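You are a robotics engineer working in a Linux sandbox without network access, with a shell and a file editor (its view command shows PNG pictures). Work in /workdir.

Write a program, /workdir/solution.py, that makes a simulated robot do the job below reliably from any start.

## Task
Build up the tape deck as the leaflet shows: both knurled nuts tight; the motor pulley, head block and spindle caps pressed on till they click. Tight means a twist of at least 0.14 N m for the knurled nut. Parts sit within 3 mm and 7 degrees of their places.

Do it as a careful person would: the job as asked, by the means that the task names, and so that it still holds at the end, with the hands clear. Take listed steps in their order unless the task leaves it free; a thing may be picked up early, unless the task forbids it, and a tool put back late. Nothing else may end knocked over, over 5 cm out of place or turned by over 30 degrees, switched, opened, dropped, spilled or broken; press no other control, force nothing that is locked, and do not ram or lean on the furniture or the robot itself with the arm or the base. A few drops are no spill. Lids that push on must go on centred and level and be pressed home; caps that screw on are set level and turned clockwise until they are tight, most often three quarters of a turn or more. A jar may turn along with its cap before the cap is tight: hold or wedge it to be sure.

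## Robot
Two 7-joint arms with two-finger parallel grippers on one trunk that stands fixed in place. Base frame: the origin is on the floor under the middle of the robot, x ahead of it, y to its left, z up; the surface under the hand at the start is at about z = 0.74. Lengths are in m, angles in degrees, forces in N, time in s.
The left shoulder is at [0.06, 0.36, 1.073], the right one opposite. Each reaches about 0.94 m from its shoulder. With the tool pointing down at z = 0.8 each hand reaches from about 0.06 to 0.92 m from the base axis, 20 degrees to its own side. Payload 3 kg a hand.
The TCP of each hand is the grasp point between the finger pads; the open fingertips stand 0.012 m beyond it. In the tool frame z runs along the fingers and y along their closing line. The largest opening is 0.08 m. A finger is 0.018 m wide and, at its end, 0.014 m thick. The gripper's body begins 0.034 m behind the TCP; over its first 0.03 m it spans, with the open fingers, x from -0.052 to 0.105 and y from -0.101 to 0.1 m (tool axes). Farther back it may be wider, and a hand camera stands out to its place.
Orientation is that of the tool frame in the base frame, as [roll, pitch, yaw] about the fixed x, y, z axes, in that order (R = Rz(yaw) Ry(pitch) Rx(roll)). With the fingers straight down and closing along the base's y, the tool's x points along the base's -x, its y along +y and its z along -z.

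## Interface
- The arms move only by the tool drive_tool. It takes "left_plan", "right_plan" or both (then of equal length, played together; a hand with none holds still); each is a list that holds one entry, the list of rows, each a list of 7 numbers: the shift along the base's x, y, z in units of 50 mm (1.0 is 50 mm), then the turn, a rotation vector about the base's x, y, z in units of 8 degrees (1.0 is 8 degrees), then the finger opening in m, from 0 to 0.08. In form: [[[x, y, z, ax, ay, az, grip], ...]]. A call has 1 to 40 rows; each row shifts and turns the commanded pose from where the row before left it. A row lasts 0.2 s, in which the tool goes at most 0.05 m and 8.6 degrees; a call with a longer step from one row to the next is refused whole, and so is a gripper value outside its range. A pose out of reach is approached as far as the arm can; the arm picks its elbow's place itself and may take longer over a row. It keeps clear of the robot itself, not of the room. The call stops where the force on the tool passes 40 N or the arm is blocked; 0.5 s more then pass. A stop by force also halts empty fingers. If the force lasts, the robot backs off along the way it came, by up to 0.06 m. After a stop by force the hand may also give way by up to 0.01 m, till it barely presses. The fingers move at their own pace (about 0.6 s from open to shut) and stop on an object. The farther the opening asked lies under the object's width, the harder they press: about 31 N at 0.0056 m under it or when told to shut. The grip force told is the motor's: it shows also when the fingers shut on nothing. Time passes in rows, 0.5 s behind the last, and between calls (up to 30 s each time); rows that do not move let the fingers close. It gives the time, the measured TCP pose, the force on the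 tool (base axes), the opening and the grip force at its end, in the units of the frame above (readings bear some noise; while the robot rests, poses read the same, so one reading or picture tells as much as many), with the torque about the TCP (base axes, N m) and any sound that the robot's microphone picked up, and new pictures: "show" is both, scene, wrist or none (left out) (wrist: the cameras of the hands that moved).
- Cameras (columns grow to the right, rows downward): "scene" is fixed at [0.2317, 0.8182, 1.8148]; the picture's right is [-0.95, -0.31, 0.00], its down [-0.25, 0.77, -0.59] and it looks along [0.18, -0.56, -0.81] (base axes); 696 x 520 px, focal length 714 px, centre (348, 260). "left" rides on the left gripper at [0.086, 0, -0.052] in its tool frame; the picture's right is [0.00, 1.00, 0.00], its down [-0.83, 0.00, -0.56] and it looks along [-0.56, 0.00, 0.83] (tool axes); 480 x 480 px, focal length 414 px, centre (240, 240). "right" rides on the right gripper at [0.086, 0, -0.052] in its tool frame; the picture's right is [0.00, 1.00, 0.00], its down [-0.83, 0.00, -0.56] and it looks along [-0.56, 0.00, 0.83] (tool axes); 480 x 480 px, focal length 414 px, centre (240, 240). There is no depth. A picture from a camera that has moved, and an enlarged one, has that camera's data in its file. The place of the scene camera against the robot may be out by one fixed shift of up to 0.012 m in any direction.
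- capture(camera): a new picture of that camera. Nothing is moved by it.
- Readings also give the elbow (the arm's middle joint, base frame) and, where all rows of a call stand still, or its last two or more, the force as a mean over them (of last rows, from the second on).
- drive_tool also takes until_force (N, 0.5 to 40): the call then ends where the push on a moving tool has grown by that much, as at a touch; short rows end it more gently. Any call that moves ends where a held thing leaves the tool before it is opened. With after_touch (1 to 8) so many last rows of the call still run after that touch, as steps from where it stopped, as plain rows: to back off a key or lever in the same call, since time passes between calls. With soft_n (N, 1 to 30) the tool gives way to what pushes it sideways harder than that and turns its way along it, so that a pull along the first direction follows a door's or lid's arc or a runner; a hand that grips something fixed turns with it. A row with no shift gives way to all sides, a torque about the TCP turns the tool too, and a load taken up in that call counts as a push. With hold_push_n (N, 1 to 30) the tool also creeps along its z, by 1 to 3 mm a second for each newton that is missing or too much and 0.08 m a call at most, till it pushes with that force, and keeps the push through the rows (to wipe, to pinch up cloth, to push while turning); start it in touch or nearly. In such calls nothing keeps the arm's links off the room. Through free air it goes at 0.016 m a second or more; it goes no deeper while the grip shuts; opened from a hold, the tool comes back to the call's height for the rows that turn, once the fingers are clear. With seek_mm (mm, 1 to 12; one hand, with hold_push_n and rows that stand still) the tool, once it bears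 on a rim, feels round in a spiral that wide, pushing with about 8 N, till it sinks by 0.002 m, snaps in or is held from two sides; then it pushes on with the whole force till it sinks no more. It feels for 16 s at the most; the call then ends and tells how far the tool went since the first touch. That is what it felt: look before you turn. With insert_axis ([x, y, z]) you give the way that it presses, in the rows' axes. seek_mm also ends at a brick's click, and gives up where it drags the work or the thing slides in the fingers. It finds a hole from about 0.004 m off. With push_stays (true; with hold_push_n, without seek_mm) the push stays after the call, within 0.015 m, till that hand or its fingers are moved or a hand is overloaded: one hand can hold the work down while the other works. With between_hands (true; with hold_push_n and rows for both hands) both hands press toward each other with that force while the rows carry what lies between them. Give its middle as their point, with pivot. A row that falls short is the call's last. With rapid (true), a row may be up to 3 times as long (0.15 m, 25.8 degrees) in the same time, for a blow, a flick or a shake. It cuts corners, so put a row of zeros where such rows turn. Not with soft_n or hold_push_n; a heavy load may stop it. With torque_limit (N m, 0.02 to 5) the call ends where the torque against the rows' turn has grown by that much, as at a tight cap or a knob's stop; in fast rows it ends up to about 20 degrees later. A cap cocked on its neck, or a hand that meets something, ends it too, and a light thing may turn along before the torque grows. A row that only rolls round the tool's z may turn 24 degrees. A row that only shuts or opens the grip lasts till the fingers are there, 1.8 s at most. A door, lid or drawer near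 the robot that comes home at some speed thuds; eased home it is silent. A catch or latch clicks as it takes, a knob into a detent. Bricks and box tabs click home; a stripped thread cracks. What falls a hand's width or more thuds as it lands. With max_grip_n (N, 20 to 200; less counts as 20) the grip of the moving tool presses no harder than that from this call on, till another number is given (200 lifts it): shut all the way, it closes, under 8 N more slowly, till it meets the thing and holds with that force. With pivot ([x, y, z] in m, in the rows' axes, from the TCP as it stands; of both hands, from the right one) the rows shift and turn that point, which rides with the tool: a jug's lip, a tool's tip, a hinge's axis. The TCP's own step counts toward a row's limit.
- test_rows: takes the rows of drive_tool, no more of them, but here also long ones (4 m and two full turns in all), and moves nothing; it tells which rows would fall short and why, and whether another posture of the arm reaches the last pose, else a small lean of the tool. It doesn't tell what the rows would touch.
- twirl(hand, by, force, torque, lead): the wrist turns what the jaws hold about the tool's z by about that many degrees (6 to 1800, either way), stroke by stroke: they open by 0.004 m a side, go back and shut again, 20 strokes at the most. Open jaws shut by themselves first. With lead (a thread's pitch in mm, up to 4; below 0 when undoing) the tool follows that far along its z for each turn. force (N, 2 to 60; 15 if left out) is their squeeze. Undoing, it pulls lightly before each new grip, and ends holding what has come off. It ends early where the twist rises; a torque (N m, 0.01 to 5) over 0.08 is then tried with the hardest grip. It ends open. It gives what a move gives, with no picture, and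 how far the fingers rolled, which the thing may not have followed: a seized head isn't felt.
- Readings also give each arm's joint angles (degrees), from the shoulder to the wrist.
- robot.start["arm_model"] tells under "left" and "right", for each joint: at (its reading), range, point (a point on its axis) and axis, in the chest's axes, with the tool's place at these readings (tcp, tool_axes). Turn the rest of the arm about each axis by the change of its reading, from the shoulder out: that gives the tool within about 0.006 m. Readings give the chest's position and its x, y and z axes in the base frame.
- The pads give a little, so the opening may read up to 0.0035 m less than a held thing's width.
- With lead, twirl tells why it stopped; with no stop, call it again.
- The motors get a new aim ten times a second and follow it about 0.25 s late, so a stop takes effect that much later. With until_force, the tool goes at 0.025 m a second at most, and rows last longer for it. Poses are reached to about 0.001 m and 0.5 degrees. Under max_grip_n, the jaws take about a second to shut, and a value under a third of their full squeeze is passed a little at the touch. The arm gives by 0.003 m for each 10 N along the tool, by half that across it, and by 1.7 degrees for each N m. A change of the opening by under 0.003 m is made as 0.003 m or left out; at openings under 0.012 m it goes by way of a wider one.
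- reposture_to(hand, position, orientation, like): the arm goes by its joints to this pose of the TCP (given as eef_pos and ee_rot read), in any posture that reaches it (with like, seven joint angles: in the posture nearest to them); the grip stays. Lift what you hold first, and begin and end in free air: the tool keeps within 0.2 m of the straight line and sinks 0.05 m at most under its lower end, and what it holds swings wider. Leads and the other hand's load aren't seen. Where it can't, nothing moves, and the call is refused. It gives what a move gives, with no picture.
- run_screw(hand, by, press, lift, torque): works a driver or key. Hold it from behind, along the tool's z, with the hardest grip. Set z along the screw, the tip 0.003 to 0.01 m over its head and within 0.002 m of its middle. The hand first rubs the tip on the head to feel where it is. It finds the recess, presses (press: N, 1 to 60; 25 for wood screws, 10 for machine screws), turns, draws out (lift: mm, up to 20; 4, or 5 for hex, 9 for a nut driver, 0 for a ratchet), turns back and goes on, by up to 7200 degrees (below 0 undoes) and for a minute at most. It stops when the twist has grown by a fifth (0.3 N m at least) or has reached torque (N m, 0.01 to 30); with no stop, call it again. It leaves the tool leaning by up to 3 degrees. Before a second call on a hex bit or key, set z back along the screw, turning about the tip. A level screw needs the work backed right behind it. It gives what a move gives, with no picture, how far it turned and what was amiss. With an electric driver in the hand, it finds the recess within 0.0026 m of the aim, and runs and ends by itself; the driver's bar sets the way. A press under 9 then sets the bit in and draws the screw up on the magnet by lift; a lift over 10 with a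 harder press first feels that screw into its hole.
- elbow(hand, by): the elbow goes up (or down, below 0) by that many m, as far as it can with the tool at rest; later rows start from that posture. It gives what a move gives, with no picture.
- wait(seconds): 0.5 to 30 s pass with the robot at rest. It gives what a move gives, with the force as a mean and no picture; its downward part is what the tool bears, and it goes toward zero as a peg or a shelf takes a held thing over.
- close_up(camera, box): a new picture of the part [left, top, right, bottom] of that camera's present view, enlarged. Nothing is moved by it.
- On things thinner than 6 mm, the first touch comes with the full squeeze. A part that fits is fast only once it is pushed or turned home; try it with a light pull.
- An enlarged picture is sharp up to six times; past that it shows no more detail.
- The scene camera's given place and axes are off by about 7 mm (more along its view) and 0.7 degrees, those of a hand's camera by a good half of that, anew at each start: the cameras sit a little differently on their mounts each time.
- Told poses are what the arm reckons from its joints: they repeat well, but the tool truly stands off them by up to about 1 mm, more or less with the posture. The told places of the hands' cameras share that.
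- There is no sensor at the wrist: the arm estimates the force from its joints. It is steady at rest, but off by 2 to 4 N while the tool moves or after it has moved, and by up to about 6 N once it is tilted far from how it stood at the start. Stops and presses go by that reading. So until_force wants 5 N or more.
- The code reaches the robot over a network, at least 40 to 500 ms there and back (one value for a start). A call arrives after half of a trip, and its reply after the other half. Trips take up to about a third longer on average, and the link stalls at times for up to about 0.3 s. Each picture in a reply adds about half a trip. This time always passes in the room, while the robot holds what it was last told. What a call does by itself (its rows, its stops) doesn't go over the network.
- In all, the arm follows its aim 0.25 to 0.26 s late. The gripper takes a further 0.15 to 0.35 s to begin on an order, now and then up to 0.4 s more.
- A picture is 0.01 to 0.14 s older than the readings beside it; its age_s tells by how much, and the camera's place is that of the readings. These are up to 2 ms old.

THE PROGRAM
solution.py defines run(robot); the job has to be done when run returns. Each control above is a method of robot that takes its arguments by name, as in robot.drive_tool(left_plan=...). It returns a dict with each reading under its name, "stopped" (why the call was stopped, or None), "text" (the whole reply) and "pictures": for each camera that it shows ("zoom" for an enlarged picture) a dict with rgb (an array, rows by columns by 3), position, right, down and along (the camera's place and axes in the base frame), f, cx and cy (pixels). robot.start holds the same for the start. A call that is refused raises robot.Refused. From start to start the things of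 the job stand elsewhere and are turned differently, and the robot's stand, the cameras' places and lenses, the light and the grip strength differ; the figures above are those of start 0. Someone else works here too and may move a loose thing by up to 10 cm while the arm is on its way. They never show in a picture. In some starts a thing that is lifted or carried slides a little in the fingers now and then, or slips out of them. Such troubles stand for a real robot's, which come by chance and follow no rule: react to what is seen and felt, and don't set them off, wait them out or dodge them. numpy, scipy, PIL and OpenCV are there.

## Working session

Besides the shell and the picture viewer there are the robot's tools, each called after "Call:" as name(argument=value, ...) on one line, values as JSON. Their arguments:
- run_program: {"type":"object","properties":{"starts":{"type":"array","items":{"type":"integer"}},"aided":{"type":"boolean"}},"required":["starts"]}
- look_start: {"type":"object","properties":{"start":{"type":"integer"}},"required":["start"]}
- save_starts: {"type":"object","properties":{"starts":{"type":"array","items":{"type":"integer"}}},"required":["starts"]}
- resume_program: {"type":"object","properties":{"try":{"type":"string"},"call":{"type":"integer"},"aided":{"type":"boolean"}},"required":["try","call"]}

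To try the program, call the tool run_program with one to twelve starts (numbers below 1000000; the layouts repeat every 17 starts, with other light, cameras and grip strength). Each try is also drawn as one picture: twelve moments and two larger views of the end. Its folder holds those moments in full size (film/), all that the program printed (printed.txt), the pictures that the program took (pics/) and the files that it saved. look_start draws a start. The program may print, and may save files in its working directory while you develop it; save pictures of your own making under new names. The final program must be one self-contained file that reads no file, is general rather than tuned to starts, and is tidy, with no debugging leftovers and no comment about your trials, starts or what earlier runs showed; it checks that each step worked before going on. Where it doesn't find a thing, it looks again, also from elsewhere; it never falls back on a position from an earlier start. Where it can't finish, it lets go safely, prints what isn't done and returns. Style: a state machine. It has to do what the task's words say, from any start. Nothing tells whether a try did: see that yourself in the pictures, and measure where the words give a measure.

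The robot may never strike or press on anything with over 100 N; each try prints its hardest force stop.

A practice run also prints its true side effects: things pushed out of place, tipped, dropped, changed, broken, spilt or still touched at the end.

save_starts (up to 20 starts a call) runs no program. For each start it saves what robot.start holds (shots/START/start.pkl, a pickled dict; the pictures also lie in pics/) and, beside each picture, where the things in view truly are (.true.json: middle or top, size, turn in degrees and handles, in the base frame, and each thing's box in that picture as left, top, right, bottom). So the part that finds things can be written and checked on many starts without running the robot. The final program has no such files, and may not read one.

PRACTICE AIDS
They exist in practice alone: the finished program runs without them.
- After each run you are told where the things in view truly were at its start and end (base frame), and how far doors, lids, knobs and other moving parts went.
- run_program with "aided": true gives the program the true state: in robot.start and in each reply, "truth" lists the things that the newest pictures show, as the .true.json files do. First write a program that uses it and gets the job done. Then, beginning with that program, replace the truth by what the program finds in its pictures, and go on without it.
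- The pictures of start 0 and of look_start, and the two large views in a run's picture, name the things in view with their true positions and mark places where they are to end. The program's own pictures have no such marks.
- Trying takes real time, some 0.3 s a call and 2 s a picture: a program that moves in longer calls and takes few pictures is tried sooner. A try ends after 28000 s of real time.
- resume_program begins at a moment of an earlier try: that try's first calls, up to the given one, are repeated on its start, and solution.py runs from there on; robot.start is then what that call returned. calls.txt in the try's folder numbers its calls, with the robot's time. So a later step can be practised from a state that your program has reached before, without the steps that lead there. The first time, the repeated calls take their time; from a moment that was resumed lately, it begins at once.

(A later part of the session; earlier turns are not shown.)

```bash
cd /workdir && cat src/c_models.py src/e_search.py
```

```text
# ---------------------------------------------------------------- the things, measured in mm

TABLE = 0.7407      # as the arms reckon it, which sag a little

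# The camera on its nominal mount, in the tool frame.
CAMERA = frame(np.c_[Y, unit((-0.8269, 0, -0.5623)), unit((-0.5623, 0, 0.8269))], (0.086, 0, -0.052))


def finger_poses(tool, opening):
    """Frames in the middle of both gripping faces; the second finger is the first, mirrored."""
    return (tool @ frame(None, (0, opening / 2, 0)),
            tool @ frame(np.diag([1.0, -1.0, 1.0]), (0, -opening / 2, 0)))


FINGER_SHADE = Shape(1).solid((-10.5, -2, -7), (10.5, 15.5, 13)).solid((-12, 5, -40), (12, 28, -4))

# The deck's frame lies in the middle of its foot; y points to the reels.
DECK_TOP = 36.0
PINS = {  # x, y, radius and height of the post, height of the pin
    "flywheel": (22, -39, 6, 2, 28), "idler": (22, 7.2, 6, 4, 26), "motor": (22, 33.4, 7, 3, 15),
    "stud 1": (-86, -47, 7, 22, 38), "stud 2": (86, -47, 7, 22, 38),
    "guide 1": (-113, -2, 6, 27, 48), "guide 2": (113, -2, 6, 27, 48),
    "reel 1": (-84, 53, 8, 18, 54), "reel 2": (84, 53, 8, 18, 54),
}


def pin_profile(foot, tip, radius=2.45):
    return [(radius, foot, "steel"), (radius, tip - 0.85), (radius - 0.85, tip), (0, tip)]


def deck_shape():
    shape = Shape(2.0).prism([(-125.6, -84.2), (125.6, -84.2), (125.6, 84.2), (-125.6, 84.2)],
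                             DECK_TOP, DECK_TOP)
    shape.edges[:, 13] *= 0.4
    for name, (x, y, radius, post, tip) in PINS.items():
        if name.startswith("stud"):
            angles = np.arange(6) * np.pi / 3 + np.pi / 2
            shape.prism(np.c_[x + radius * np.cos(angles), y + radius * np.sin(angles)],
                        DECK_TOP, DECK_TOP + post)
            shape.tubes = np.vstack([shape.tubes, np.array(
                [x, y, 0.84 * radius, 0, DECK_TOP + 0.02, DECK_TOP + post - 0.02]) * MM])
            shape.lathe(pin_profile(post, tip), (x, y, DECK_TOP))
        else:
            shape.lathe([(radius, 0, "brass"), (radius, post, "brass")] + pin_profile(post, tip),
                        (x, y, DECK_TOP))
    for x, y in ((119.2, 76.8), (-119.2, 76.8), (119.2, -76.8), (-119.2, -76.8), (5, 50.9), (39, 50.9)):
        shape.ring((x, y, DECK_TOP + 0.2), 2.4)
    return shape.solid((-128, -86, 0), (128, 86, DECK_TOP - 0.2))


DECK = deck_shape()


def head_block_shape():
    shape = Shape(1.2).block((-17.85, -8.85, 0), (17.85, 8.85, 21.8), 1.5, "black")
    for side, seam in ((-1, 10.9), (1, 12)):
        shape.line((-17, 8.85, seam), (17, 8.85, seam), Y, Y, weight=0.5)
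        for x in (-17.85, 17.85):
            shape.line((x, -8, seam), (x, 8, seam), unit(x * X), unit(x * X), weight=0.5)
        shape.block((9 * side - 5.6, -12.95, 5.2), (9 * side + 5.6, -8, 17.2), 0.8, "steel")
        shape.ring((11 * side, 0, 0), 2.6, (0, -1), (0, -1))
    shape.loop([(-15, -7.25, 21.8), (15, -7.25, 21.8), (15, -4.05, 21.8), (-15, -4.05, 21.8)], Z)
    shape.colours[(shape.skin[:, 5] > 0.9) & (np.abs(shape.skin[:, 1] + 5.6 * MM) < 1.8 * MM)] = "yellow"
    return shape


PLATE_TOP = 5.0
PINCH_PIN, HEAD_PINS = (22, -8), ((-43, 11), (-21, 11))


def plate_shape():
    corners = [(92.2 * sx + 5.8 * np.cos(angle), 16.2 * sy + 5.8 * np.sin(angle))
               for k, (sx, sy) in enumerate(((1, 1), (-1, 1), (-1, -1), (1, -1)))
               for angle in (k + np.linspace(0, 1, 4)) * np.pi / 2]
    shape = Shape(2.0).prism(corners, 0, PLATE_TOP, upright_edges=False)
    shape.solid((-97, -21.7, 0), (97, 21.7, PLATE_TOP))
    shape.patch((-96, -22, PLATE_TOP), (96, 22, PLATE_TOP), Z, "blue")
    for x, y, radius in ((-86, 0, 2.8), (86, 0, 2.8), (22, 8, 5.6)):
        shape.ring((x, y, PLATE_TOP), radius)
    shape.lathe(pin_profile(0, 21), (*PINCH_PIN, PLATE_TOP))
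    for pin in HEAD_PINS:
        shape.lathe(pin_profile(0, 9, 1.9), (*pin, PLATE_TOP))
    return shape


@dataclass(eq=False)
class Grip:
    """Where the fingers can take a part: along a line midway between two faces."""
    width: float
    start: np.ndarray
    end: np.ndarray
    across: np.ndarray = None   # the way that the fingers shut; any, about a round part

    @cached_property
    def line(self):
        """Points on the line, one for each mm."""
        along = spread(0, 1, MM / np.linalg.norm(self.end - self.start))[:, None]
        return self.start + along * (self.end - self.start)


def grip(width, start, end, across=None):
    return Grip(width * MM, np.array(start) * MM, np.array(end) * MM, across)


@dataclass(eq=False)
class Kind:
    """A kind of part. Its frame lies in the middle of its foot as it is to stand on the deck."""
    name: str
    shape: Shape
    height: float
    grips: tuple = ()
    topple: float = 0.0     # the tilt from which it no longer falls back onto its foot
    round: bool = True
    reversible: bool = False

    @property
    def middle(self):
        return self.height / 2 * Z

    @cached_property
    def points(self):
        return self.shape.edges[:, :3]

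    @cached_property
    def radius(self):
        return float(np.linalg.norm(self.points[:, :2], axis=1).max())

    def bottom(self, pose):
        """The height of its lowest point."""
        return float(apply(pose, self.points)[:, 2].min())

    def tilt(self, upward):
        """Its tilt when its axis has this upward part."""
        return np.arccos(np.clip(np.abs(upward) if self.reversible else upward, -1, 1))


def turned_part(name, step, topple, waists, profile, reversible=False):
    """A round part. The fingers take it by a waist, (lowest z, highest z, width), or by its ends."""
    shape, height = Shape(step).lathe([(2.7, 0.9), *profile], bore=profile[-1][0]), profile[-1][1]
    grips = [grip(width, low * Z, high * Z) for low, high, width in waists]
    grips.append(grip(height, (-3.5, 0, height / 2), (3.5, 0, height / 2), Z))
    return Kind(name, shape, height * MM, tuple(grips), topple * DEG, reversible=reversible)


PULLEY = turned_part("motor pulley", 0.8, 35, ((14.5, 23.5, 12), (0.5, 13, 15.8)), [
    (3.3, 0, "brass"), (7.4, 0), (7.9, 0.5, "brass"), (7.9, 12.9), (6.1, 14, "brass"), (6.1, 23.2),
    (5.4, 23.9, "brass"), (0, 23.9)])
FLYWHEEL = turned_part("flywheel", 1.5, 70, ((16, 45, 9.8), (0, 14, 54.6)), [
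    (3.7, 0, "brass"), (27.3, 0, "brass"), (27.3, 14.2, "brass"), (21.7, 14.2, "brass"),
    (11.8, 14.2, "brass"), (4.9, 14.2, "steel"), (4.9, 28.3, "steel"), (4.9, 45), (3.9, 46, "steel"),
    (0, 46)])
IDLER = turned_part("idler wheel", 1.2, 66, ((9.5, 19.5, 13.8), (1, 8, 34.4)), [
    (3.7, 0, "steel"), (11.5, 0, "black"), (16.2, 0), (17.2, 1, "black"), (17.2, 7.8),
    (16.2, 8.8, "black"), (11.5, 8.8, "steel"), (6.9, 8.8, "steel"), (6.9, 19.5), (6.4, 20, "steel"),
    (2.6, 20)])
NUT = turned_part("knurled nut", 0.8, 33, ((5, 14, 18),), [
    (3.2, 0, "steel"), (5.6, 0, "steel"), (5.6, 5.3, "steel"), (9.3, 5.3, "steel"), (9.3, 13.4),
    (8.8, 14, "steel"), (2.75, 14)])
NUT_PITCH = 0.8 * MM
PINCH = turned_part("pinch roller", 0.9, 45, ((1, 17, 20.2),), [
    (3.7, 0), (4.6, 0, "black"), (9.4, 0), (10.1, 0.7, "black"), (10.1, 17.3), (9.4, 18, "black"),
    (4.6, 18, "brass"), (2.6, 18)], reversible=True)
GUIDE = turned_part("guide roller", 0.8, 40, ((0, 18, 15.6),), [
    (3.5, 0, "white"), (7.85, 0, "white"), (7.85, 4.5), (6.7, 5.5, "white"), (6.7, 12.4),
    (7.85, 13.4, "white"), (7.85, 17.9, "white"), (3.35, 17.9)], reversible=True)
REEL = turned_part("reel table", 1.5, 70, ((13.5, 25.5, 13.8), (0, 12, 49.2)), [
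    (3.7, 0, "white"), (24.1, 0), (24.7, 0.6, "white"), (24.7, 11.5), (24.15, 12, "white"),
    (22.75, 12.4, "green"), (10.75, 12.4, "white"), (6.9, 12, "white"), (6.9, 25.3), (6.4, 25.8, "white"),
    (2.75, 25.8)])
CAP = turned_part("spindle cap", 0.8, 40, ((0, 13, 15),), [
    (3.5, 0, "red"), (7.55, 0, "red"), (7.55, 9.2, "red"), (7.55, 12.8, "red"), (4.05, 15.9, "red"), (0, 15.9)])
HEAD = Kind("head block", head_block_shape(), 21.8 * MM,
            (grip(36, 2 * Z, 20 * Z, X), grip(21.9, (0, -1.95, 5.5), (0, -1.95, 16), Y)), 37 * DEG, False)
PLATE = Kind("head plate", plate_shape(), PLATE_TOP * MM,
             (grip(44, (-45, 0, 2.5), (45, 0, 2.5), Y), grip(4.9, (*PINCH_PIN, 7), (*PINCH_PIN, 25))), 70 * DEG, False)
SMALL_KINDS = (PULLEY, FLYWHEEL, IDLER, NUT, PINCH, GUIDE, REEL, CAP, HEAD)


@dataclass(eq=False)
class Seat:
    """A part's place on the deck."""
    kind: Kind
    place: np.ndarray       # of its foot, in the deck's frame
    rise: float             # how far above that it is clear of the pins
    rest: float             # how far above that it rests till it is pressed or screwed on
    clicks: bool = False
    screws: bool = False


def seat(kind, at, height, rise, rest=0.0, **fastening):
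    return Seat(kind, np.array([*at[:2], DECK_TOP + height]) * MM, rise * MM, rest * MM, **fastening)


SEATS = (  # in the leaflet's order
    seat(PULLEY, PINS["motor"], 3, 12, 2, clicks=True), seat(FLYWHEEL, PINS["flywheel"], 2, 26),
    seat(IDLER, PINS["idler"], 4, 22), seat(PLATE, (0, -47), 22, 26),
    *(seat(NUT, PINS[name], 27, 11, 5, screws=True) for name in ("stud 1", "stud 2")),
    seat(PINCH, (22, -55), 27, 21), seat(HEAD, (-32, -36), 27, 9, 1, clicks=True),
    *(seat(GUIDE, PINS[name], 27, 21) for name in ("guide 1", "guide 2")),
    *(seat(REEL, PINS[name], 18, 36) for name in ("reel 1", "reel 2")),
    *(seat(CAP, PINS[name], 44, 10, 1.5, clicks=True) for name in ("reel 1", "reel 2")),
)


def board_shape(pegs, bars=()):
    shape = Shape(3.0).block((-155, -85, 0), (155, 85, BOARD_TOP), colour="wood")
    shape.step = 1.0
    for peg in pegs:
        shape.lathe([(1.8, 0, "wood"), (1.8, 7, "wood"), (0, 7)], (*peg, BOARD_TOP))
    for x in bars:
        shape.block((x - 5, 0, BOARD_TOP), (x + 5, 70, BOARD_TOP + 12), colour="wood")
    return shape


BOARD_TOP = 10.0
PLAIN_BOARD = board_shape(())
BOARDS = (board_shape([(-45, -45), (10, -45), (65, -45), (120, -45), (135, 35)]),
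          board_shape([(-115, -45), (-55, -45), (110, -45)], (-60, 60)))


def leaflet_shape():
    """The leaflet's frame lies in the middle of its foot line; its printed face looks along -x."""
    shape = Shape(4.0)
    heights = [*range(0, 130, 10), *range(130, 313, 26)]
    for low, high in zip(heights, heights[1:]):
        shape.solid((0.5, -212, low - 0.2), (90, 212, high))
    for height, half_width in ((0, 210), (7, 203), (93, 203)):
        shape.line((0, -half_width, height), (0, half_width, height), -X, -X)
    for y in (-210, -203, 203, 210):
        shape.line((0, y, 0), (0, y, 200), -X, -X)
    return shape


LEAFLET, LEAFLET_LEAN = leaflet_shape(), frame(turn(32 * DEG * Y))

# Till the bench is known, the hands stay above this.
UNSEEN = Shape(1).solid((200, -700, 0), (760, 700, 150)).solid((760, -700, 0), (1200, 700, 280))

# Well beside the boards other things may stand; the hands stay above them.
CLUTTER = Shape(1).solid((-350, 235, 0), (450, 600, 90))

# Ranges of log(red / green), log(green / blue) and brightness under the lights that occur.
COLOURS = {
    "black": ((0.03, 0.32), (0.03, 0.34), (0, 95)), "blue": ((-0.8, 0.05), (-0.6, -0.03), (20, 255)),
    "brass": ((0.12, 0.6), (0.58, 2.0), (20, 255)), "green": ((-0.4, -0.02), (0.2, 0.5), (40, 200)),
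    "red": ((0.55, 3.0), (-0.1, 0.7), (15, 255)), "steel": ((-0.06, 0.25), (-0.06, 0.31), (50, 255)),
    "white": ((-0.06, 0.24), (-0.06, 0.32), (110, 255)), "yellow": ((0.0, 0.22), (0.42, 1.5), (90, 255)),
    "wood": ((0.15, 0.45), (0.28, 0.7), (60, 255)),
}


# ---------------------------------------------------------------- searching pictures

DIRECTIONS = 12
ROUGH_FREEDOM = np.r_[np.full(3, 4 * MM), np.full(3, 12 * DEG)]


class Grid:
    """Square cells over a piece of a level plane."""

    def __init__(self, low, high, cell):
        self.low, self.cell = np.array(low[:2], float), cell
        self.size = tuple(np.round((np.array(high[:2]) - self.low) / cell).astype(int) + 1)

    def index(self, points):
        return np.rint((np.asarray(points)[..., :2] - self.low) / self.cell).astype(int)

    def place(self, index):
        return self.low + np.asarray(index) * self.cell

    def points(self, height):
        x, y = (low + self.cell * np.arange(count) for low, count in zip(self.low, self.size))
        return np.stack(np.broadcast_arrays(x[:, None], y[None, :], height), -1)


def laid_flat(view, grid, height, blockers=()):
    """The view's logarithm laid on a level plane, and which cells it shows."""
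    pixels, depth = view.project(grid.points(height))
    blur = 0.5 * grid.cell * view.f / float(np.median(depth))
    return (np.log(sample(view.level(blur), pixels) + BLACK_LEVEL),
            (sample(view.mask(blockers, height), pixels) > 250) & view.inside(pixels, 1))


def edge_maps(flat, contrast, tolerance):
    """For each direction, how clear an edge across it lies within tolerance cells of each cell."""
    dx, dy = (cv2.Sobel(flat, cv2.CV_32F, k, 1 - k, scale=0.25) for k in (0, 1))
    xx, xy, yy = (dx * dx).sum(2), (dx * dy).sum(2), (dy * dy).sum(2)
    power = xx + yy
    cosine, sine = (xx - yy) / (power + 1e-9), 2 * xy / (power + 1e-9)
    strength = power / (power + contrast ** 2)
    maps = []
    for angle in np.arange(DIRECTIONS) * 2 * np.pi / DIRECTIONS:
        agreement = np.maximum(cosine * np.cos(angle) + sine * np.sin(angle), 0).astype(np.float32)
        maps.append(cv2.dilate(strength * agreement ** 3, np.ones((2 * tolerance + 1,) * 2)))
    return np.array(maps)


def direction_of(tangents):
    """The number of the edge map for each of these level tangents."""
    across = np.arctan2(tangents[..., 0], -tangents[..., 1])
    return np.rint(across / np.pi * DIRECTIONS).astype(int) % DIRECTIONS


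def peaks(values, count, apart):
    """The cells of the highest local peaks."""
    values = values.astype(np.float32)
    cells = np.argwhere(values >= cv2.dilate(values, np.ones((2 * apart + 1,) * 2)))
    return [tuple(cell) for cell in cells[np.argsort(-values[tuple(cells.T)])[:count]]]


def find_figures(views, area, height, strokes, yaws, count):
    """The likeliest poses of a level figure of strokes, (start, end, weight), at that height."""
    points, tangents, weights = (np.array(column) for column in zip(*(
        (start + s * (end - start), end - start, weight) for start, end, weight in strokes
        for s in spread(0, 1, 15 * MM / np.linalg.norm(end - start)))))
    size = np.linalg.norm(points, axis=1).max()
    grid = Grid(area[0] - size, area[1] + size, 3 * MM)
    maps = np.zeros((DIRECTIONS, *grid.size), np.float32)
    for view in views:
        flat, shown = laid_flat(view, grid, height)
        maps = np.maximum(maps, edge_maps(flat, 0.15, 1) * shown)
    maps -= maps.mean(0)
    border = int(size / grid.cell)
    rows, columns = np.array(grid.size) - 2 * border - 2
    best, best_yaw = np.full((rows, columns), -np.inf), np.zeros((rows, columns))
    for yaw in yaws:
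        rotation = turn(yaw * Z)
        cells = np.rint((points @ rotation.T)[:, :2] / grid.cell).astype(int) + border + 1
        score = sum(weight * maps[k, i:i + rows, j:j + columns] for weight, k, (i, j)
                    in zip(weights.astype(np.float32), direction_of(tangents @ rotation.T), cells))
        best_yaw[score > best] = yaw
        best = np.maximum(best, score)
    return [frame(turn(best_yaw[cell] * Z), (*grid.place(np.add(cell, border + 1)), height))
            for cell in peaks(best, count, 8)]


def find_rectangles(views, area, top, half_sides, count):
    """The likeliest poses of a thing with a rectangular top; each also turned half round."""
    corners = np.array([(1, 1, 0), (-1, 1, 0), (-1, -1, 0), (1, -1, 0)]) * (*half_sides, 0) * MM
    strokes = [(start, end, 1) for start, end in zip(corners, np.roll(corners, 1, 0))]
    return [pose @ frame(turn(yaw * Z)) for pose in find_figures(
        views, area, top, strokes, np.arange(-90, 90, 1.5) * DEG, count) for yaw in (0, np.pi)]


def colour_fit(rgb, ranges):
    """How well these picture values lie within the ranges of a colour, from 0 to 1."""
    red, green, blue = np.moveaxis(np.log(rgb + 12), -1, 0)
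    values = np.stack([red - green, green - blue, rgb.mean(-1)], -1)
    outside = np.maximum(np.maximum(ranges[..., 0] - values, values - ranges[..., 1]), 0)
    return np.exp(-0.5 * ((outside / (0.06, 0.08, 22)) ** 2).sum(-1))


def colour_share(shape, poses, views, blockers):
    """How much of a shape's skin has its colours in these views, each with its own pose."""
    fits = []
    for pose, view in zip(poses, views):
        points, colours = shape.surface(apply(invert(pose), view.eye))
        points = apply(pose, points)
        pixels = view.project(points)[0]
        shown = view.inside(pixels) & view.open_to(points, blockers)
        if shown.any():
            ranges = np.array([COLOURS[colour] for colour in colours[shown]])
            fits.extend(colour_fit(sample(view.level(1), pixels[None, shown])[0], ranges))
    return float(np.mean(fits)) if fits else 0.0


def coloured_lumps(views, grid, heights, colour, blockers, count):
    """The largest clouds of points in space that nearly all views show in this colour."""
    votes = []
    for height in heights:
        flats = [laid_flat(view, grid, height, blockers) for view in views]
        votes.append(sum(colour_fit(np.exp(flat) - BLACK_LEVEL, np.array(COLOURS[colour])) * shown
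                         for flat, shown in flats) / (sum(shown for _, shown in flats) + 0.3))
    labels, _ = ndimage.label(np.array(votes) > 0.8)
    points, sizes = np.array([grid.points(height) for height in heights]), np.bincount(labels.ravel())[1:]
    return [points[labels == i + 1] for i in np.argsort(-sizes)[:count] if sizes[i] > 100]


def busy_spots(views, grid, height, blockers, count):
    """Places on a level plane where edges of several directions meet."""
    total, seen = np.zeros(grid.size, np.float32), np.zeros(grid.size, np.float32)
    for view in views:
        flat, shown = laid_flat(view, grid, height, blockers)
        shown = cv2.erode(shown.astype(np.uint8), np.ones((5, 5)))
        dx, dy = (cv2.Sobel(flat, cv2.CV_32F, k, 1 - k, scale=0.25) for k in (0, 1))
        xx, xy, yy = (dx * dx).sum(2), (dx * dy).sum(2), (dy * dy).sum(2)
        xx, xy, yy = (cv2.GaussianBlur(shown * part / (xx + yy + 0.2 ** 2), (0, 0), 6 * MM / grid.cell)
                      for part in (xx, xy, yy))
        total += shown * (xx + yy - np.hypot(xx - yy, 2 * xy))
        seen += shown
    busy = cv2.GaussianBlur(total / np.maximum(seen, 1), (0, 0), 2)
    return [grid.place(cell) for cell in peaks(busy, count, int(9 * MM / grid.cell)) if busy[cell] > 0.04]


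@cache
def attitudes(kind):
    """The ways that a kind may lie: rotations, and how high its middle then is."""
    def turned(tips, count):
        return [turn(yaw * Z) @ turn(np.array(tip) * DEG)
                for tip in tips for yaw in np.arange(count) * 2 * np.pi / count]

    if not kind.round:
        rotations = turned([0 * X, 90 * X, -90 * X, 180 * X, 90 * Y, -90 * Y], 24) + turned(
            [27 * X, -27 * X, 27 * Y, -27 * Y], 18)
    elif kind.reversible:
        rotations = turned([0 * X], 1) + turned([35 * X, 60 * X], 10) + turned([90 * X], 24)[:12]
    else:
        rotations = (turned([0 * X, 180 * X], 1) + turned([28 * X, 58 * X, 120 * X, 148 * X], 12)
                     + turned([90 * X], 24))
    rotations = np.array(rotations)
    return rotations, -((kind.points - kind.middle) @ rotations[:, 2].T).min(0)


@cache
def aspect(kind, polar, azimuth):
    """A fixed number of outline and skin points, about the middle, as seen from that way (degrees)."""
    eye = kind.middle + 0.3 * turn(azimuth * DEG * Z) @ turn(polar * DEG * Y) @ Z
    points, tangents, lengths = kind.shape.outline(eye)
    lengths = lengths * np.linalg.norm(np.cross(tangents, unit(eye - points)), axis=1)
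    chosen = np.searchsorted(np.cumsum(lengths), spread(0, lengths.sum(), lengths.sum() / 48))
    skin, colours = kind.shape.surface(eye)
    some = np.linspace(0, len(skin) - 1, 16).astype(int)
    names = list(COLOURS)
    return (np.r_[points[chosen], skin[some]] - kind.middle, tangents[chosen],
            [names.index(colour) for colour in colours[some]], lengths.sum())


def worth(support, colour):
    """What a mm of outline counts for, when so much of edges and colours agrees."""
    return support * (0.35 + 0.65 * colour) - 0.27


class Patch:
    """The views of the surroundings of a spot, laid flat, to try parts in all attitudes there."""

    def __init__(self, views, spot, radius, ground, blockers):
        self.spot, self.ground, self.level = np.array(spot[:2]), ground, ground + 10 * MM
        self.grid = Grid(self.spot - radius - 65 * MM, self.spot + radius + 65 * MM, MM)
        self.reach = int(radius / MM)
        self.views, self.windows = views, []
        ranges = np.array(list(COLOURS.values()), np.float32)[:, None, None]
        for view in views:
            flat, shown = laid_flat(view, self.grid, self.level, blockers)
            colours = colour_fit(np.exp(flat[::2, ::2]) - BLACK_LEVEL, ranges).repeat(2, 1).repeat(2, 2)
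            maps = np.r_[np.where(shown, edge_maps(flat, 0.14, 1), 0.35),
                         np.where(shown, colours[:, :flat.shape[0], :flat.shape[1]], 0.6)]
            self.windows.append(np.lib.stride_tricks.sliding_window_view(
                (255 * maps).astype(np.uint8), (2 * self.reach + 1,) * 2, (1, 2)))

    def guesses(self, kind, count):
        """The best (worth, pose) for a kind of part, each in another attitude."""
        rotations, heights = attitudes(kind)
        middles = np.c_[np.tile(self.spot, (len(heights), 1)), self.ground + heights]
        total = 0.0
        for view, windows in zip(self.views, self.windows):
            sight = np.einsum("hji,hj->hi", rotations, unit(view.eye - middles))
            polar = np.rint(np.arccos(sight[:, 2].clip(-1, 1)) / (10 * DEG)).astype(int) * 10
            azimuth = np.arctan2(sight[:, 1], sight[:, 0])
            spin = Rotation.from_rotvec((azimuth * kind.round)[:, None] * Z).as_matrix()
            azimuth = np.rint(azimuth / (20 * DEG)).astype(int) * 20 * (not kind.round)
            points, tangents, colours, lengths = (
                np.array(column) for column in zip(*map(partial(aspect, kind), polar, azimuth)))
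            to_base = (rotations @ spin).transpose(0, 2, 1)
            rays, tangents = points @ to_base + middles[:, None] - view.eye, tangents @ to_base
            rays = rays / rays[..., 2:]
            tangents = tangents - rays[:, :tangents.shape[1]] * tangents[..., 2:]
            cells = self.grid.index(view.eye + rays * (self.level - view.eye[2])) - self.reach
            cells = cells.clip(0, windows.shape[1] - 1)
            found = windows[np.c_[direction_of(tangents), DIRECTIONS + colours], cells[..., 0], cells[..., 1]]
            support, colour = (part.sum(1, dtype=np.uint16) / np.float32(255 * part.shape[1])
                               for part in np.split(found, [tangents.shape[1]], 1))
            total = total + worth(support, colour) * np.sqrt(lengths)[:, None, None]
        best = total.reshape(len(total), -1).max(1) / len(self.views)
        guesses = []
        for i in np.argsort(-best)[:count]:
            offset = (np.array(np.unravel_index(total[i].argmax(), total[i].shape)) - self.reach) * MM
            guesses.append((best[i], frame(rotations[i], middles[i] + (*offset, 0) - rotations[i] @ kind.middle)))
        return guesses


@dataclass(eq=False)
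class Sighting:
    kind: Kind
    pose: np.ndarray
    support: float = 0.0
    colour: float = 0.0
    length: float = 0.0     # of its outline in one view
    spare: bool = False     # it is faint, or better sightings make up the number of such parts

    @property
    def middle(self):
        return apply(self.pose, self.kind.middle)

    @property
    def worth(self):
        return worth(self.support, self.colour) * np.sqrt(self.length)

    @property
    def sure(self):
        """Whether a close view bears it out."""
        return self.support > 0.47 and self.colour > 0.4

    @property
    def tilt(self):
        return float(self.kind.tilt(self.pose[2, 2]))

    def covers(self, spot):
        return np.linalg.norm(self.middle[:2] - spot[:2]) < self.kind.radius + 4 * MM

    def is_like(self, other):
        """Whether both are of one kind in about one attitude."""
        turned = self.pose[:3, :3].T @ other.pose[:3, :3]
        return self.kind is other.kind and (self.kind.tilt(turned[2, 2]) if self.kind.round
                                            else np.linalg.norm(turn_vector(turned))) < 20 * DEG

    def overlaps(self, other):
        return ((self.kind is PLATE) == (other.kind is PLATE) and
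                np.linalg.norm(self.middle - other.middle) < 0.6 * (self.kind.radius + other.kind.radius))


def examine(kind, pose, views, blockers, freedom, reaches=(3, 2, 1.3, 0.9), slack=0.6 * MM):
    """Fits a part to the views, turning it about its middle, and judges the result."""
    fit = refine(kind.shape, pose, views, np.array(reaches) * MM, freedom, blockers,
                 slack=slack, pivot=kind.middle)
    colour = colour_share(kind.shape, [shifted(fit.pose, shift) for shift in fit.shifts], views, blockers)
    return Sighting(kind, fit.pose, fit.support, colour, fit.length / len(views))


def locate(kind, pose, views, blockers, freedom):
    """Where views from one posture of the arm have a part that is near this pose."""
    reaches = (8, 5, 3.5, 2.5, 1.5, 1, 0.7, 0.5)
    return max((examine(kind, pose, views, blockers, freedom, reaches[first:], 0.08 * MM) for first in (4, 2, 0)),
               key=lambda seen: seen.support)


def views_of(place, views, blockers, count):
    """The nearest views that show the place and what is close around it."""
    around = place + 9 * MM * np.r_[np.eye(3), -np.eye(3)[:2]]
    shown = [(view.inside(view.project(around)[0], 4) & view.open_to(around, blockers)).mean() for view in views]
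    order = sorted(range(len(views)), key=lambda i: (-shown[i], np.linalg.norm(views[i].eye - place)))
    return [views[i] for i in order[:count] if shown[i] >= max(0.4, max(shown) - 0.3)]


def recognise(kinds, views, spot, radius, ground, blockers, tries):
    """Sightings of these kinds around a spot, the best first."""
    views = views_of(np.r_[spot[:2], ground + 8 * MM], views, blockers, 3)
    if not views:
        return []
    patch = Patch(views, spot, radius, ground, blockers)
    guesses = sorted(((score, kind, pose) for kind in kinds for score, pose in patch.guesses(kind, tries[1])),
                     key=lambda guess: -guess[0])
    sightings = [examine(kind, pose, views, blockers, ROUGH_FREEDOM)
                 for score, kind, pose in guesses[:tries[0]] if score > 0.02]
    return sorted(sightings, key=lambda sighting: -sighting.worth)
```

```bash
cd /workdir && cat src/h_bench.py
```

```text
# ---------------------------------------------------------------- what is on the bench

BENCH_AREA = np.array([[0.2, -0.58], [0.95, 0.65]])
LIKELY = 0.06       # the least worth of a sighting that is more than chance
PLATE_SEARCH = (0.01, 0.01, 0.01, 0.2, 0.2, 0.1), (10, 7, 5, 3, 2, 1)       # freedom and reaches


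def best_fit(shape, poses, views, reaches, freedom, least, **options):
    """The best supported of the fits that start at these poses, if it is supported enough."""
    fits = [refine(shape, pose, views, np.array(reaches) * MM, freedom, **options) for pose in poses]
    return max((fit for fit in fits if fit.support >= least), key=lambda fit: fit.evidence, default=None)


def level_freedom(across, upward, yaw):
    return np.array([across * MM, across * MM, upward * MM, 1e-4, 1e-4, yaw * DEG])


class Bench:
    """The deck as far as it is built up, the fixtures and the loose things."""

    def __init__(self):
        self.deck, self.assembly, self.filled = None, DECK, []
        self.leaflet, self.boards, self.plate_home = None, [], None
        self.loose = []
        self.blanks = []        # sightings that a closer look did not bear out

    @property
    def table(self):
        return TABLE if self.deck is None else self.deck[2, 3]

    def on_table(self, pose):
        return frame(pose[:3, :3], (*pose[:2, 3], self.table))

    def seat_pose(self, seat):
        return self.deck @ frame(None, seat.place)

    def build_up(self, seats):
        self.assembly, self.filled = DECK, list(seats)
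        for seat in self.filled:
            self.assembly = self.assembly.joined(seat.kind.shape, seat.place)

    def blockers(self, without=None):
        """The large things that hide others."""
        return [(self.assembly, self.deck), *([(LEAFLET, self.leaflet)] if self.leaflet is not None else []),
                *((part.kind.shape, part.pose) for part in self.loose
                  if part.kind is PLATE and part is not without)]

    def things(self, without=None):
        if not self.boards:
            return [(UNSEEN, frame(None, TABLE * Z))]
        clutter = [(CLUTTER, pose @ frame(np.diag([1, np.sign(pose[1, 3] - self.deck[1, 3]), 1])))
                   for _, pose in self.boards if without is None or self.remoteness(without.middle) < 0.1]
        return [*self.blockers(without), *self.boards, *clutter, *(
            (part.kind.shape, part.pose) for part in self.loose
            if part.kind is not PLATE and part is not without and not part.spare)]

    def space(self, without=None, near=None):
        """The room over the whole bench or, more finely, near a place."""
        grid = (Grid(BENCH_AREA[0] - 0.15, BENCH_AREA[1] + 0.15, 3 * MM) if near is None
                else Grid(near[:2] - 0.2, near[:2] + 0.2, MM))
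        return Space(self.things(without), self.table, grid)

    def remoteness(self, place):
        """How far a place is from the deck or the nearest board."""
        return min(np.linalg.norm(np.maximum(np.abs(apply(invert(pose), place)[:2]) - (0.155, 0.085), 0))
                   for pose in (self.deck, *(pose for _, pose in self.boards)))

    def grounds(self, spot, radius):
        """The heights of the surfaces that a part may lie on near a spot, the nearest first."""
        tops = [(self.deck, (127, 85), DECK_TOP), *((pose, (155, 85), BOARD_TOP) for _, pose in self.boards)]
        if any(seat.kind is PLATE for seat in self.filled):
            tops.insert(0, (self.deck @ frame(None, (0, -47 * MM, 0)), (98, 22), DECK_TOP + 27))
        heights = [next((top for pose, half, top in tops if (np.abs(
            apply(invert(pose), np.r_[spot[:2], 0] + radius * way)[:2]) < np.array(half) * MM).all()), 0)
            for way in (0 * X, X, Y, -X, -Y)]
        return [self.table + height * MM for height in dict.fromkeys(heights)]

    def find_deck(self, views):
        poses = [shifted(pose, -DECK_TOP * MM * Z) for pose in find_rectangles(
            views, BENCH_AREA, self.table + DECK_TOP * MM, (125.6, 84.2), 4)] + [self.deck] * (self.deck is not None)
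        fit = best_fit(self.assembly, poses, views, (10, 7, 4, 2, 1), level_freedom(10, 2, 2), 0.35, slack=4 * MM)
        if fit is None:
            raise Setback("the deck is not in sight")
        self.deck = self.on_table(fit.pose)

    def calibrate(self, views, mounts):
        """Fits the deck to all views at once, and with it how these cameras sit."""
        fit = best_fit(self.assembly, [self.deck], views, (10, 7, 5, 3, 2, 1.5, 1, 1, 0.7),
                       level_freedom(10, 0.4, 2), 0.45, slack=0.7 * MM, mounts=mounts)
        if fit is None:
            raise Setback("the pictures of the deck do not agree")
        note("calibrated", fit.support, fit.pose[:3, 3], [twist_between(frame(), m.error) * 1e3 for m in mounts])  #D
        self.deck = fit.pose

    def deck_in(self, view, blockers):
        """The deck's pose as one view has it."""
        fit = best_fit(self.assembly, [self.deck], [view], (4, 3, 2, 1.5, 1, 0.7), level_freedom(2, 0.6, 0.4),
                       0.4, blockers=blockers, slack=0.05 * MM)
        if fit is None:
            raise Surprise("the deck is not where it was")
        note("  deck", fit.support, fit.length, twist_between(self.deck, fit.pose)[[0, 1, 2, 5]] * 1e3)  #D
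        show("deck", view, self.assembly, fit.pose)  #D
        return fit.pose

    def empty_seats(self, views):
        """The seats in sight on which no view has their part."""
        empty = []
        for seat in SEATS:
            others = Bench()
            others.build_up(other for other in SEATS if other is not seat)
            pose, blockers = self.seat_pose(seat), [(others.assembly, self.deck)]
            sightings = [locate(seat.kind, pose, [view], blockers, level_freedom(1.5, 0.5, 1)) for view in views]
            note("  review", seat.kind.name, [(seen.support, seen.colour, seen.length) for seen in sightings])  #D
            sightings = [seen for seen in sightings if seen.length > 20 * MM]
            if sightings and not any(seen.support > 0.4 and seen.colour > 0.3 for seen in sightings):
                empty.append(seat)
        return empty

    def find_leaflet(self, views):
        """Its foot is a long edge behind the deck that ends on both sides."""
        strokes = [(-0.21 * Y, 0.21 * Y, 1), (0.22 * Y, 0.28 * Y, -1.5), (-0.28 * Y, -0.22 * Y, -1.5)]
        x, y = self.deck[:2, 3]
        feet = find_figures(views, np.array([[x + 0.05, y - 0.25], [1.05, y + 0.25]]), self.table, strokes,
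                            np.arange(-30, 30) * DEG, 4)
        fit = best_fit(LEAFLET, [foot @ LEAFLET_LEAN for foot in feet], views, (12, 6, 3, 2, 1.5),
                       (0.01, 0.02, 0.0005, 0.02, 0.02, 0.03), 0.5, blockers=self.blockers()[:1])
        if fit is not None:
            self.leaflet = fit.pose

    def plate_guesses(self, views):
        """Groups of poses for the plate: level on its bars, then leaning anyhow along something blue."""
        tops = find_rectangles(views, BENCH_AREA, self.table + (BOARD_TOP + 12 + PLATE_TOP) * MM, (98, 22), 14)
        yield [shifted(top, -PLATE_TOP * MM * Z) for top in tops]
        for points in coloured_lumps(views, Grid(*BENCH_AREA, 5 * MM), self.table + np.arange(-30, 130, 8) * MM,
                                     "blue", self.blockers(), 3):
            along = np.linalg.eigh(np.cov(points.T))[1][:, 2]
            across = unit(np.cross(Z, along))
            pose = frame(np.c_[along, across, np.cross(along, across)], points.mean(0))
            yield [pose @ frame(turn(yaw * Z) @ turn(roll * DEG * X))
                   for yaw in (0, np.pi) for roll in range(-80, 81, 20)]

    def find_plate(self, views):
        blockers, plates = self.blockers(), []
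        for poses in self.plate_guesses(views):
            for pose in poses:
                near = views_of(pose[:3, 3], views, (), 5)
                if near and colour_share(PLATE.shape, [pose] * len(near), near, blockers) > 0.45:
                    plates.append(examine(PLATE, pose, near, blockers, *PLATE_SEARCH))
            if any(plate.sure and plate.support > 0.65 for plate in plates):
                break
        self.loose += sorted((plate for plate in plates if plate.sure), key=lambda plate: -plate.worth)[:1]

    def find_boards(self, views):
        """The board that the plate came on has the bars."""
        poses = [shifted(pose, -BOARD_TOP * MM * Z) for pose in find_rectangles(
            views, BENCH_AREA, self.table + BOARD_TOP * MM, (155, 85), 10) if pose[0, 0] > 0.7]
        found = []
        while len(found) < 2:
            fit = best_fit(PLAIN_BOARD, poses, views, (5, 3, 2, 1, 1), level_freedom(10, 0.5, 2), 0.42,
                           blockers=self.blockers())
            if fit is None:
                raise Setback("the boards are not in sight")
            found.append(self.on_table(fit.pose))
            poses = [pose for pose in poses if np.linalg.norm(pose[:2, 3] - fit.pose[:2, 3]) > 0.17]
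        found.sort(key=lambda pose: -np.linalg.norm((pose - self.plate_home)[:3, 3]))
        self.boards = list(zip(BOARDS, found))

    def is_on(self, part, seat):
        """Whether a part is on the pins of its seat."""
        x, y, z = apply(invert(self.seat_pose(seat)), part.middle) - part.kind.middle
        return np.hypot(x, y) < 3 * MM and z < seat.rise - 2 * MM and part.is_like(
            Sighting(seat.kind, self.seat_pose(seat)))

    def is_loose(self, sighting):
        return not any(sighting.overlaps(Sighting(seat.kind, self.seat_pose(seat))) for seat in self.filled)

    def identify(self, kinds, views, spot, radius):
        """Sightings of the loose thing at a spot, the best first."""
        blockers = self.blockers()
        first = recognise(kinds, views, spot, radius, self.grounds(spot, 0)[0], blockers, (6, 2))
        again = [sighting for best in first[:1] if best.worth > LIKELY / 2
                 for ground in self.grounds(best.middle, 12 * MM)
                 for sighting in recognise([best.kind], views, best.middle, 8 * MM, ground, blockers, (5, 5))]
        return sorted(filter(self.is_loose, first + again), key=lambda sighting: -sighting.worth)

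    def look_closer(self, part, views):
        """What close views show near a part, if anything, and whether that is beyond doubt."""
        blockers = self.blockers(without=part)
        if part.kind is PLATE:
            sightings = [examine(PLATE, part.pose @ frame(turn(yaw * Z)), views, blockers, *PLATE_SEARCH)
                         for yaw in (0, np.pi)]
        else:
            sightings = [examine(part.kind, part.pose, views, blockers, ROUGH_FREEDOM),
                         *self.identify(SMALL_KINDS, views, part.middle, 18 * MM),
                         *(sighting for ground in self.grounds(part.middle, 12 * MM) for sighting in recognise(
                             [part.kind], views, part.middle, 18 * MM, ground, blockers, (12, 12)))]
        sightings = sorted(filter(self.is_loose, sightings), key=lambda sighting: -sighting.worth)
        note("  closer", len(views), [(s.support, s.colour) for s in sightings[:1]], [(s.kind.name[:6], int(s.tilt / DEG), int(s.worth * 1e3)) for s in sightings if s is sightings[0] or not s.is_like(sightings[0])][:4])  #D
        own = next((sighting for sighting in sightings if sighting.kind is part.kind and sighting.sure), None)
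        sightings = [sighting for sighting in sightings if own is None or sighting.overlaps(own)]
        if not sightings or not sightings[0].sure:
            return None, False
        best = sightings[0]
        return best, all(other.is_like(best) or other.worth < 0.9 * best.worth for other in sightings)

    def steadied(self, part, views):
        """The part's pose, fitted finely: stood square if it nearly does, and on what bears it."""
        kind, blockers = part.kind, self.blockers(without=part)
        blockers = [(shape, pose) for shape, pose in blockers if shape is not kind.shape]
        freedom = np.r_[np.full(3, 2 * MM), np.full(3, 8 * DEG)]
        pose = examine(kind, part.pose, views, blockers, freedom, (1.5, 1, 0.7, 0.5)).pose
        note("  fine", apply(pose, kind.middle) * 1e3, pose[:3, 2], "low", (apply(pose, kind.points)[:, 2].min() - self.table) * 1e3)  #D
        middle, rotation = apply(pose, kind.middle), pose[:3, :3]
        for axis in (rotation.T[2:] if kind.round else rotation.T):
            if abs(axis[2]) > np.cos(5 * DEG):
                rotation, freedom[3:5] = turn_between(axis, np.sign(axis[2]) * Z) @ rotation, 1e-4
        pose = frame(rotation, middle - rotation @ kind.middle)
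        gaps = np.array(self.grounds(middle, kind.radius)) - kind.bottom(pose)
        if np.abs(gaps).min() < 2.5 * MM:
            pose, freedom[2] = shifted(pose, gaps[np.abs(gaps).argmin()] * Z), 0.05 * MM
        pose = examine(kind, pose, views, blockers, freedom, (1.5, 1, 0.7, 0.5)).pose
        for view in views: show("inspect", view, kind.shape, pose)  #D
        return pose

    def find_parts(self, views, wanted, thorough):
        """Looks for these kinds, one entry a part, wherever edges meet; if thorough, on the deck too."""
        kinds = [kind for kind in SMALL_KINDS if kind in wanted]
        middles = np.array([pose[:2, 3] for _, pose in self.boards])
        grid = Grid(middles.min(0) - (0.26, 0.32), middles.max(0) + (0.32, 0.22), 1.5 * MM)
        spots = busy_spots(views, grid, self.table + 15 * MM, self.blockers(), 45)
        if thorough:
            spots += [spot for top in (DECK_TOP, DECK_TOP + 27) for spot in busy_spots(
                views, Grid(self.deck[:2, 3] - 0.16, self.deck[:2, 3] + 0.16, 1.5 * MM),
                self.table + (top + 8) * MM, self.blockers(), 12)
                if abs(self.grounds(spot, 0)[0] - self.table - top * MM) < MM]
        found = []
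        for spot in spots:
            if not any(part.covers(spot) and part.worth > 2 * LIKELY for part in found):
                found += self.identify(kinds, views, spot, 20 * MM)[:None if thorough else 1]
        for part in sorted(found, key=self.credit, reverse=True):
            if part.worth > LIKELY / 2 and not any(part.overlaps(other) for other in self.loose):
                part.spare = (part.worth < LIKELY
                              or sum(other.kind is part.kind for other in self.loose) >= wanted.count(part.kind))
                self.loose.append(part)

    def credit(self, part):
        """A sighting's worth, less for a far one and for one that came to nothing before."""
        blanks = sum(blank.kind is part.kind and blank.covers(part.middle) for blank in self.blanks)
        return part.worth / (1 + self.remoteness(part.middle) / 0.12) / (1 + blanks)

    def take_stock(self, views, wanted):
        self.loose, again = [], bool(self.boards)
        self.find_leaflet(views)
        if PLATE in wanted:
            self.find_plate(views)
        if self.plate_home is None:
            if not self.loose:
                raise Setback("the head plate is not in sight")
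            self.plate_home = self.loose[0].pose
        self.find_boards(views)
        self.find_parts(views, wanted, thorough=again)
```

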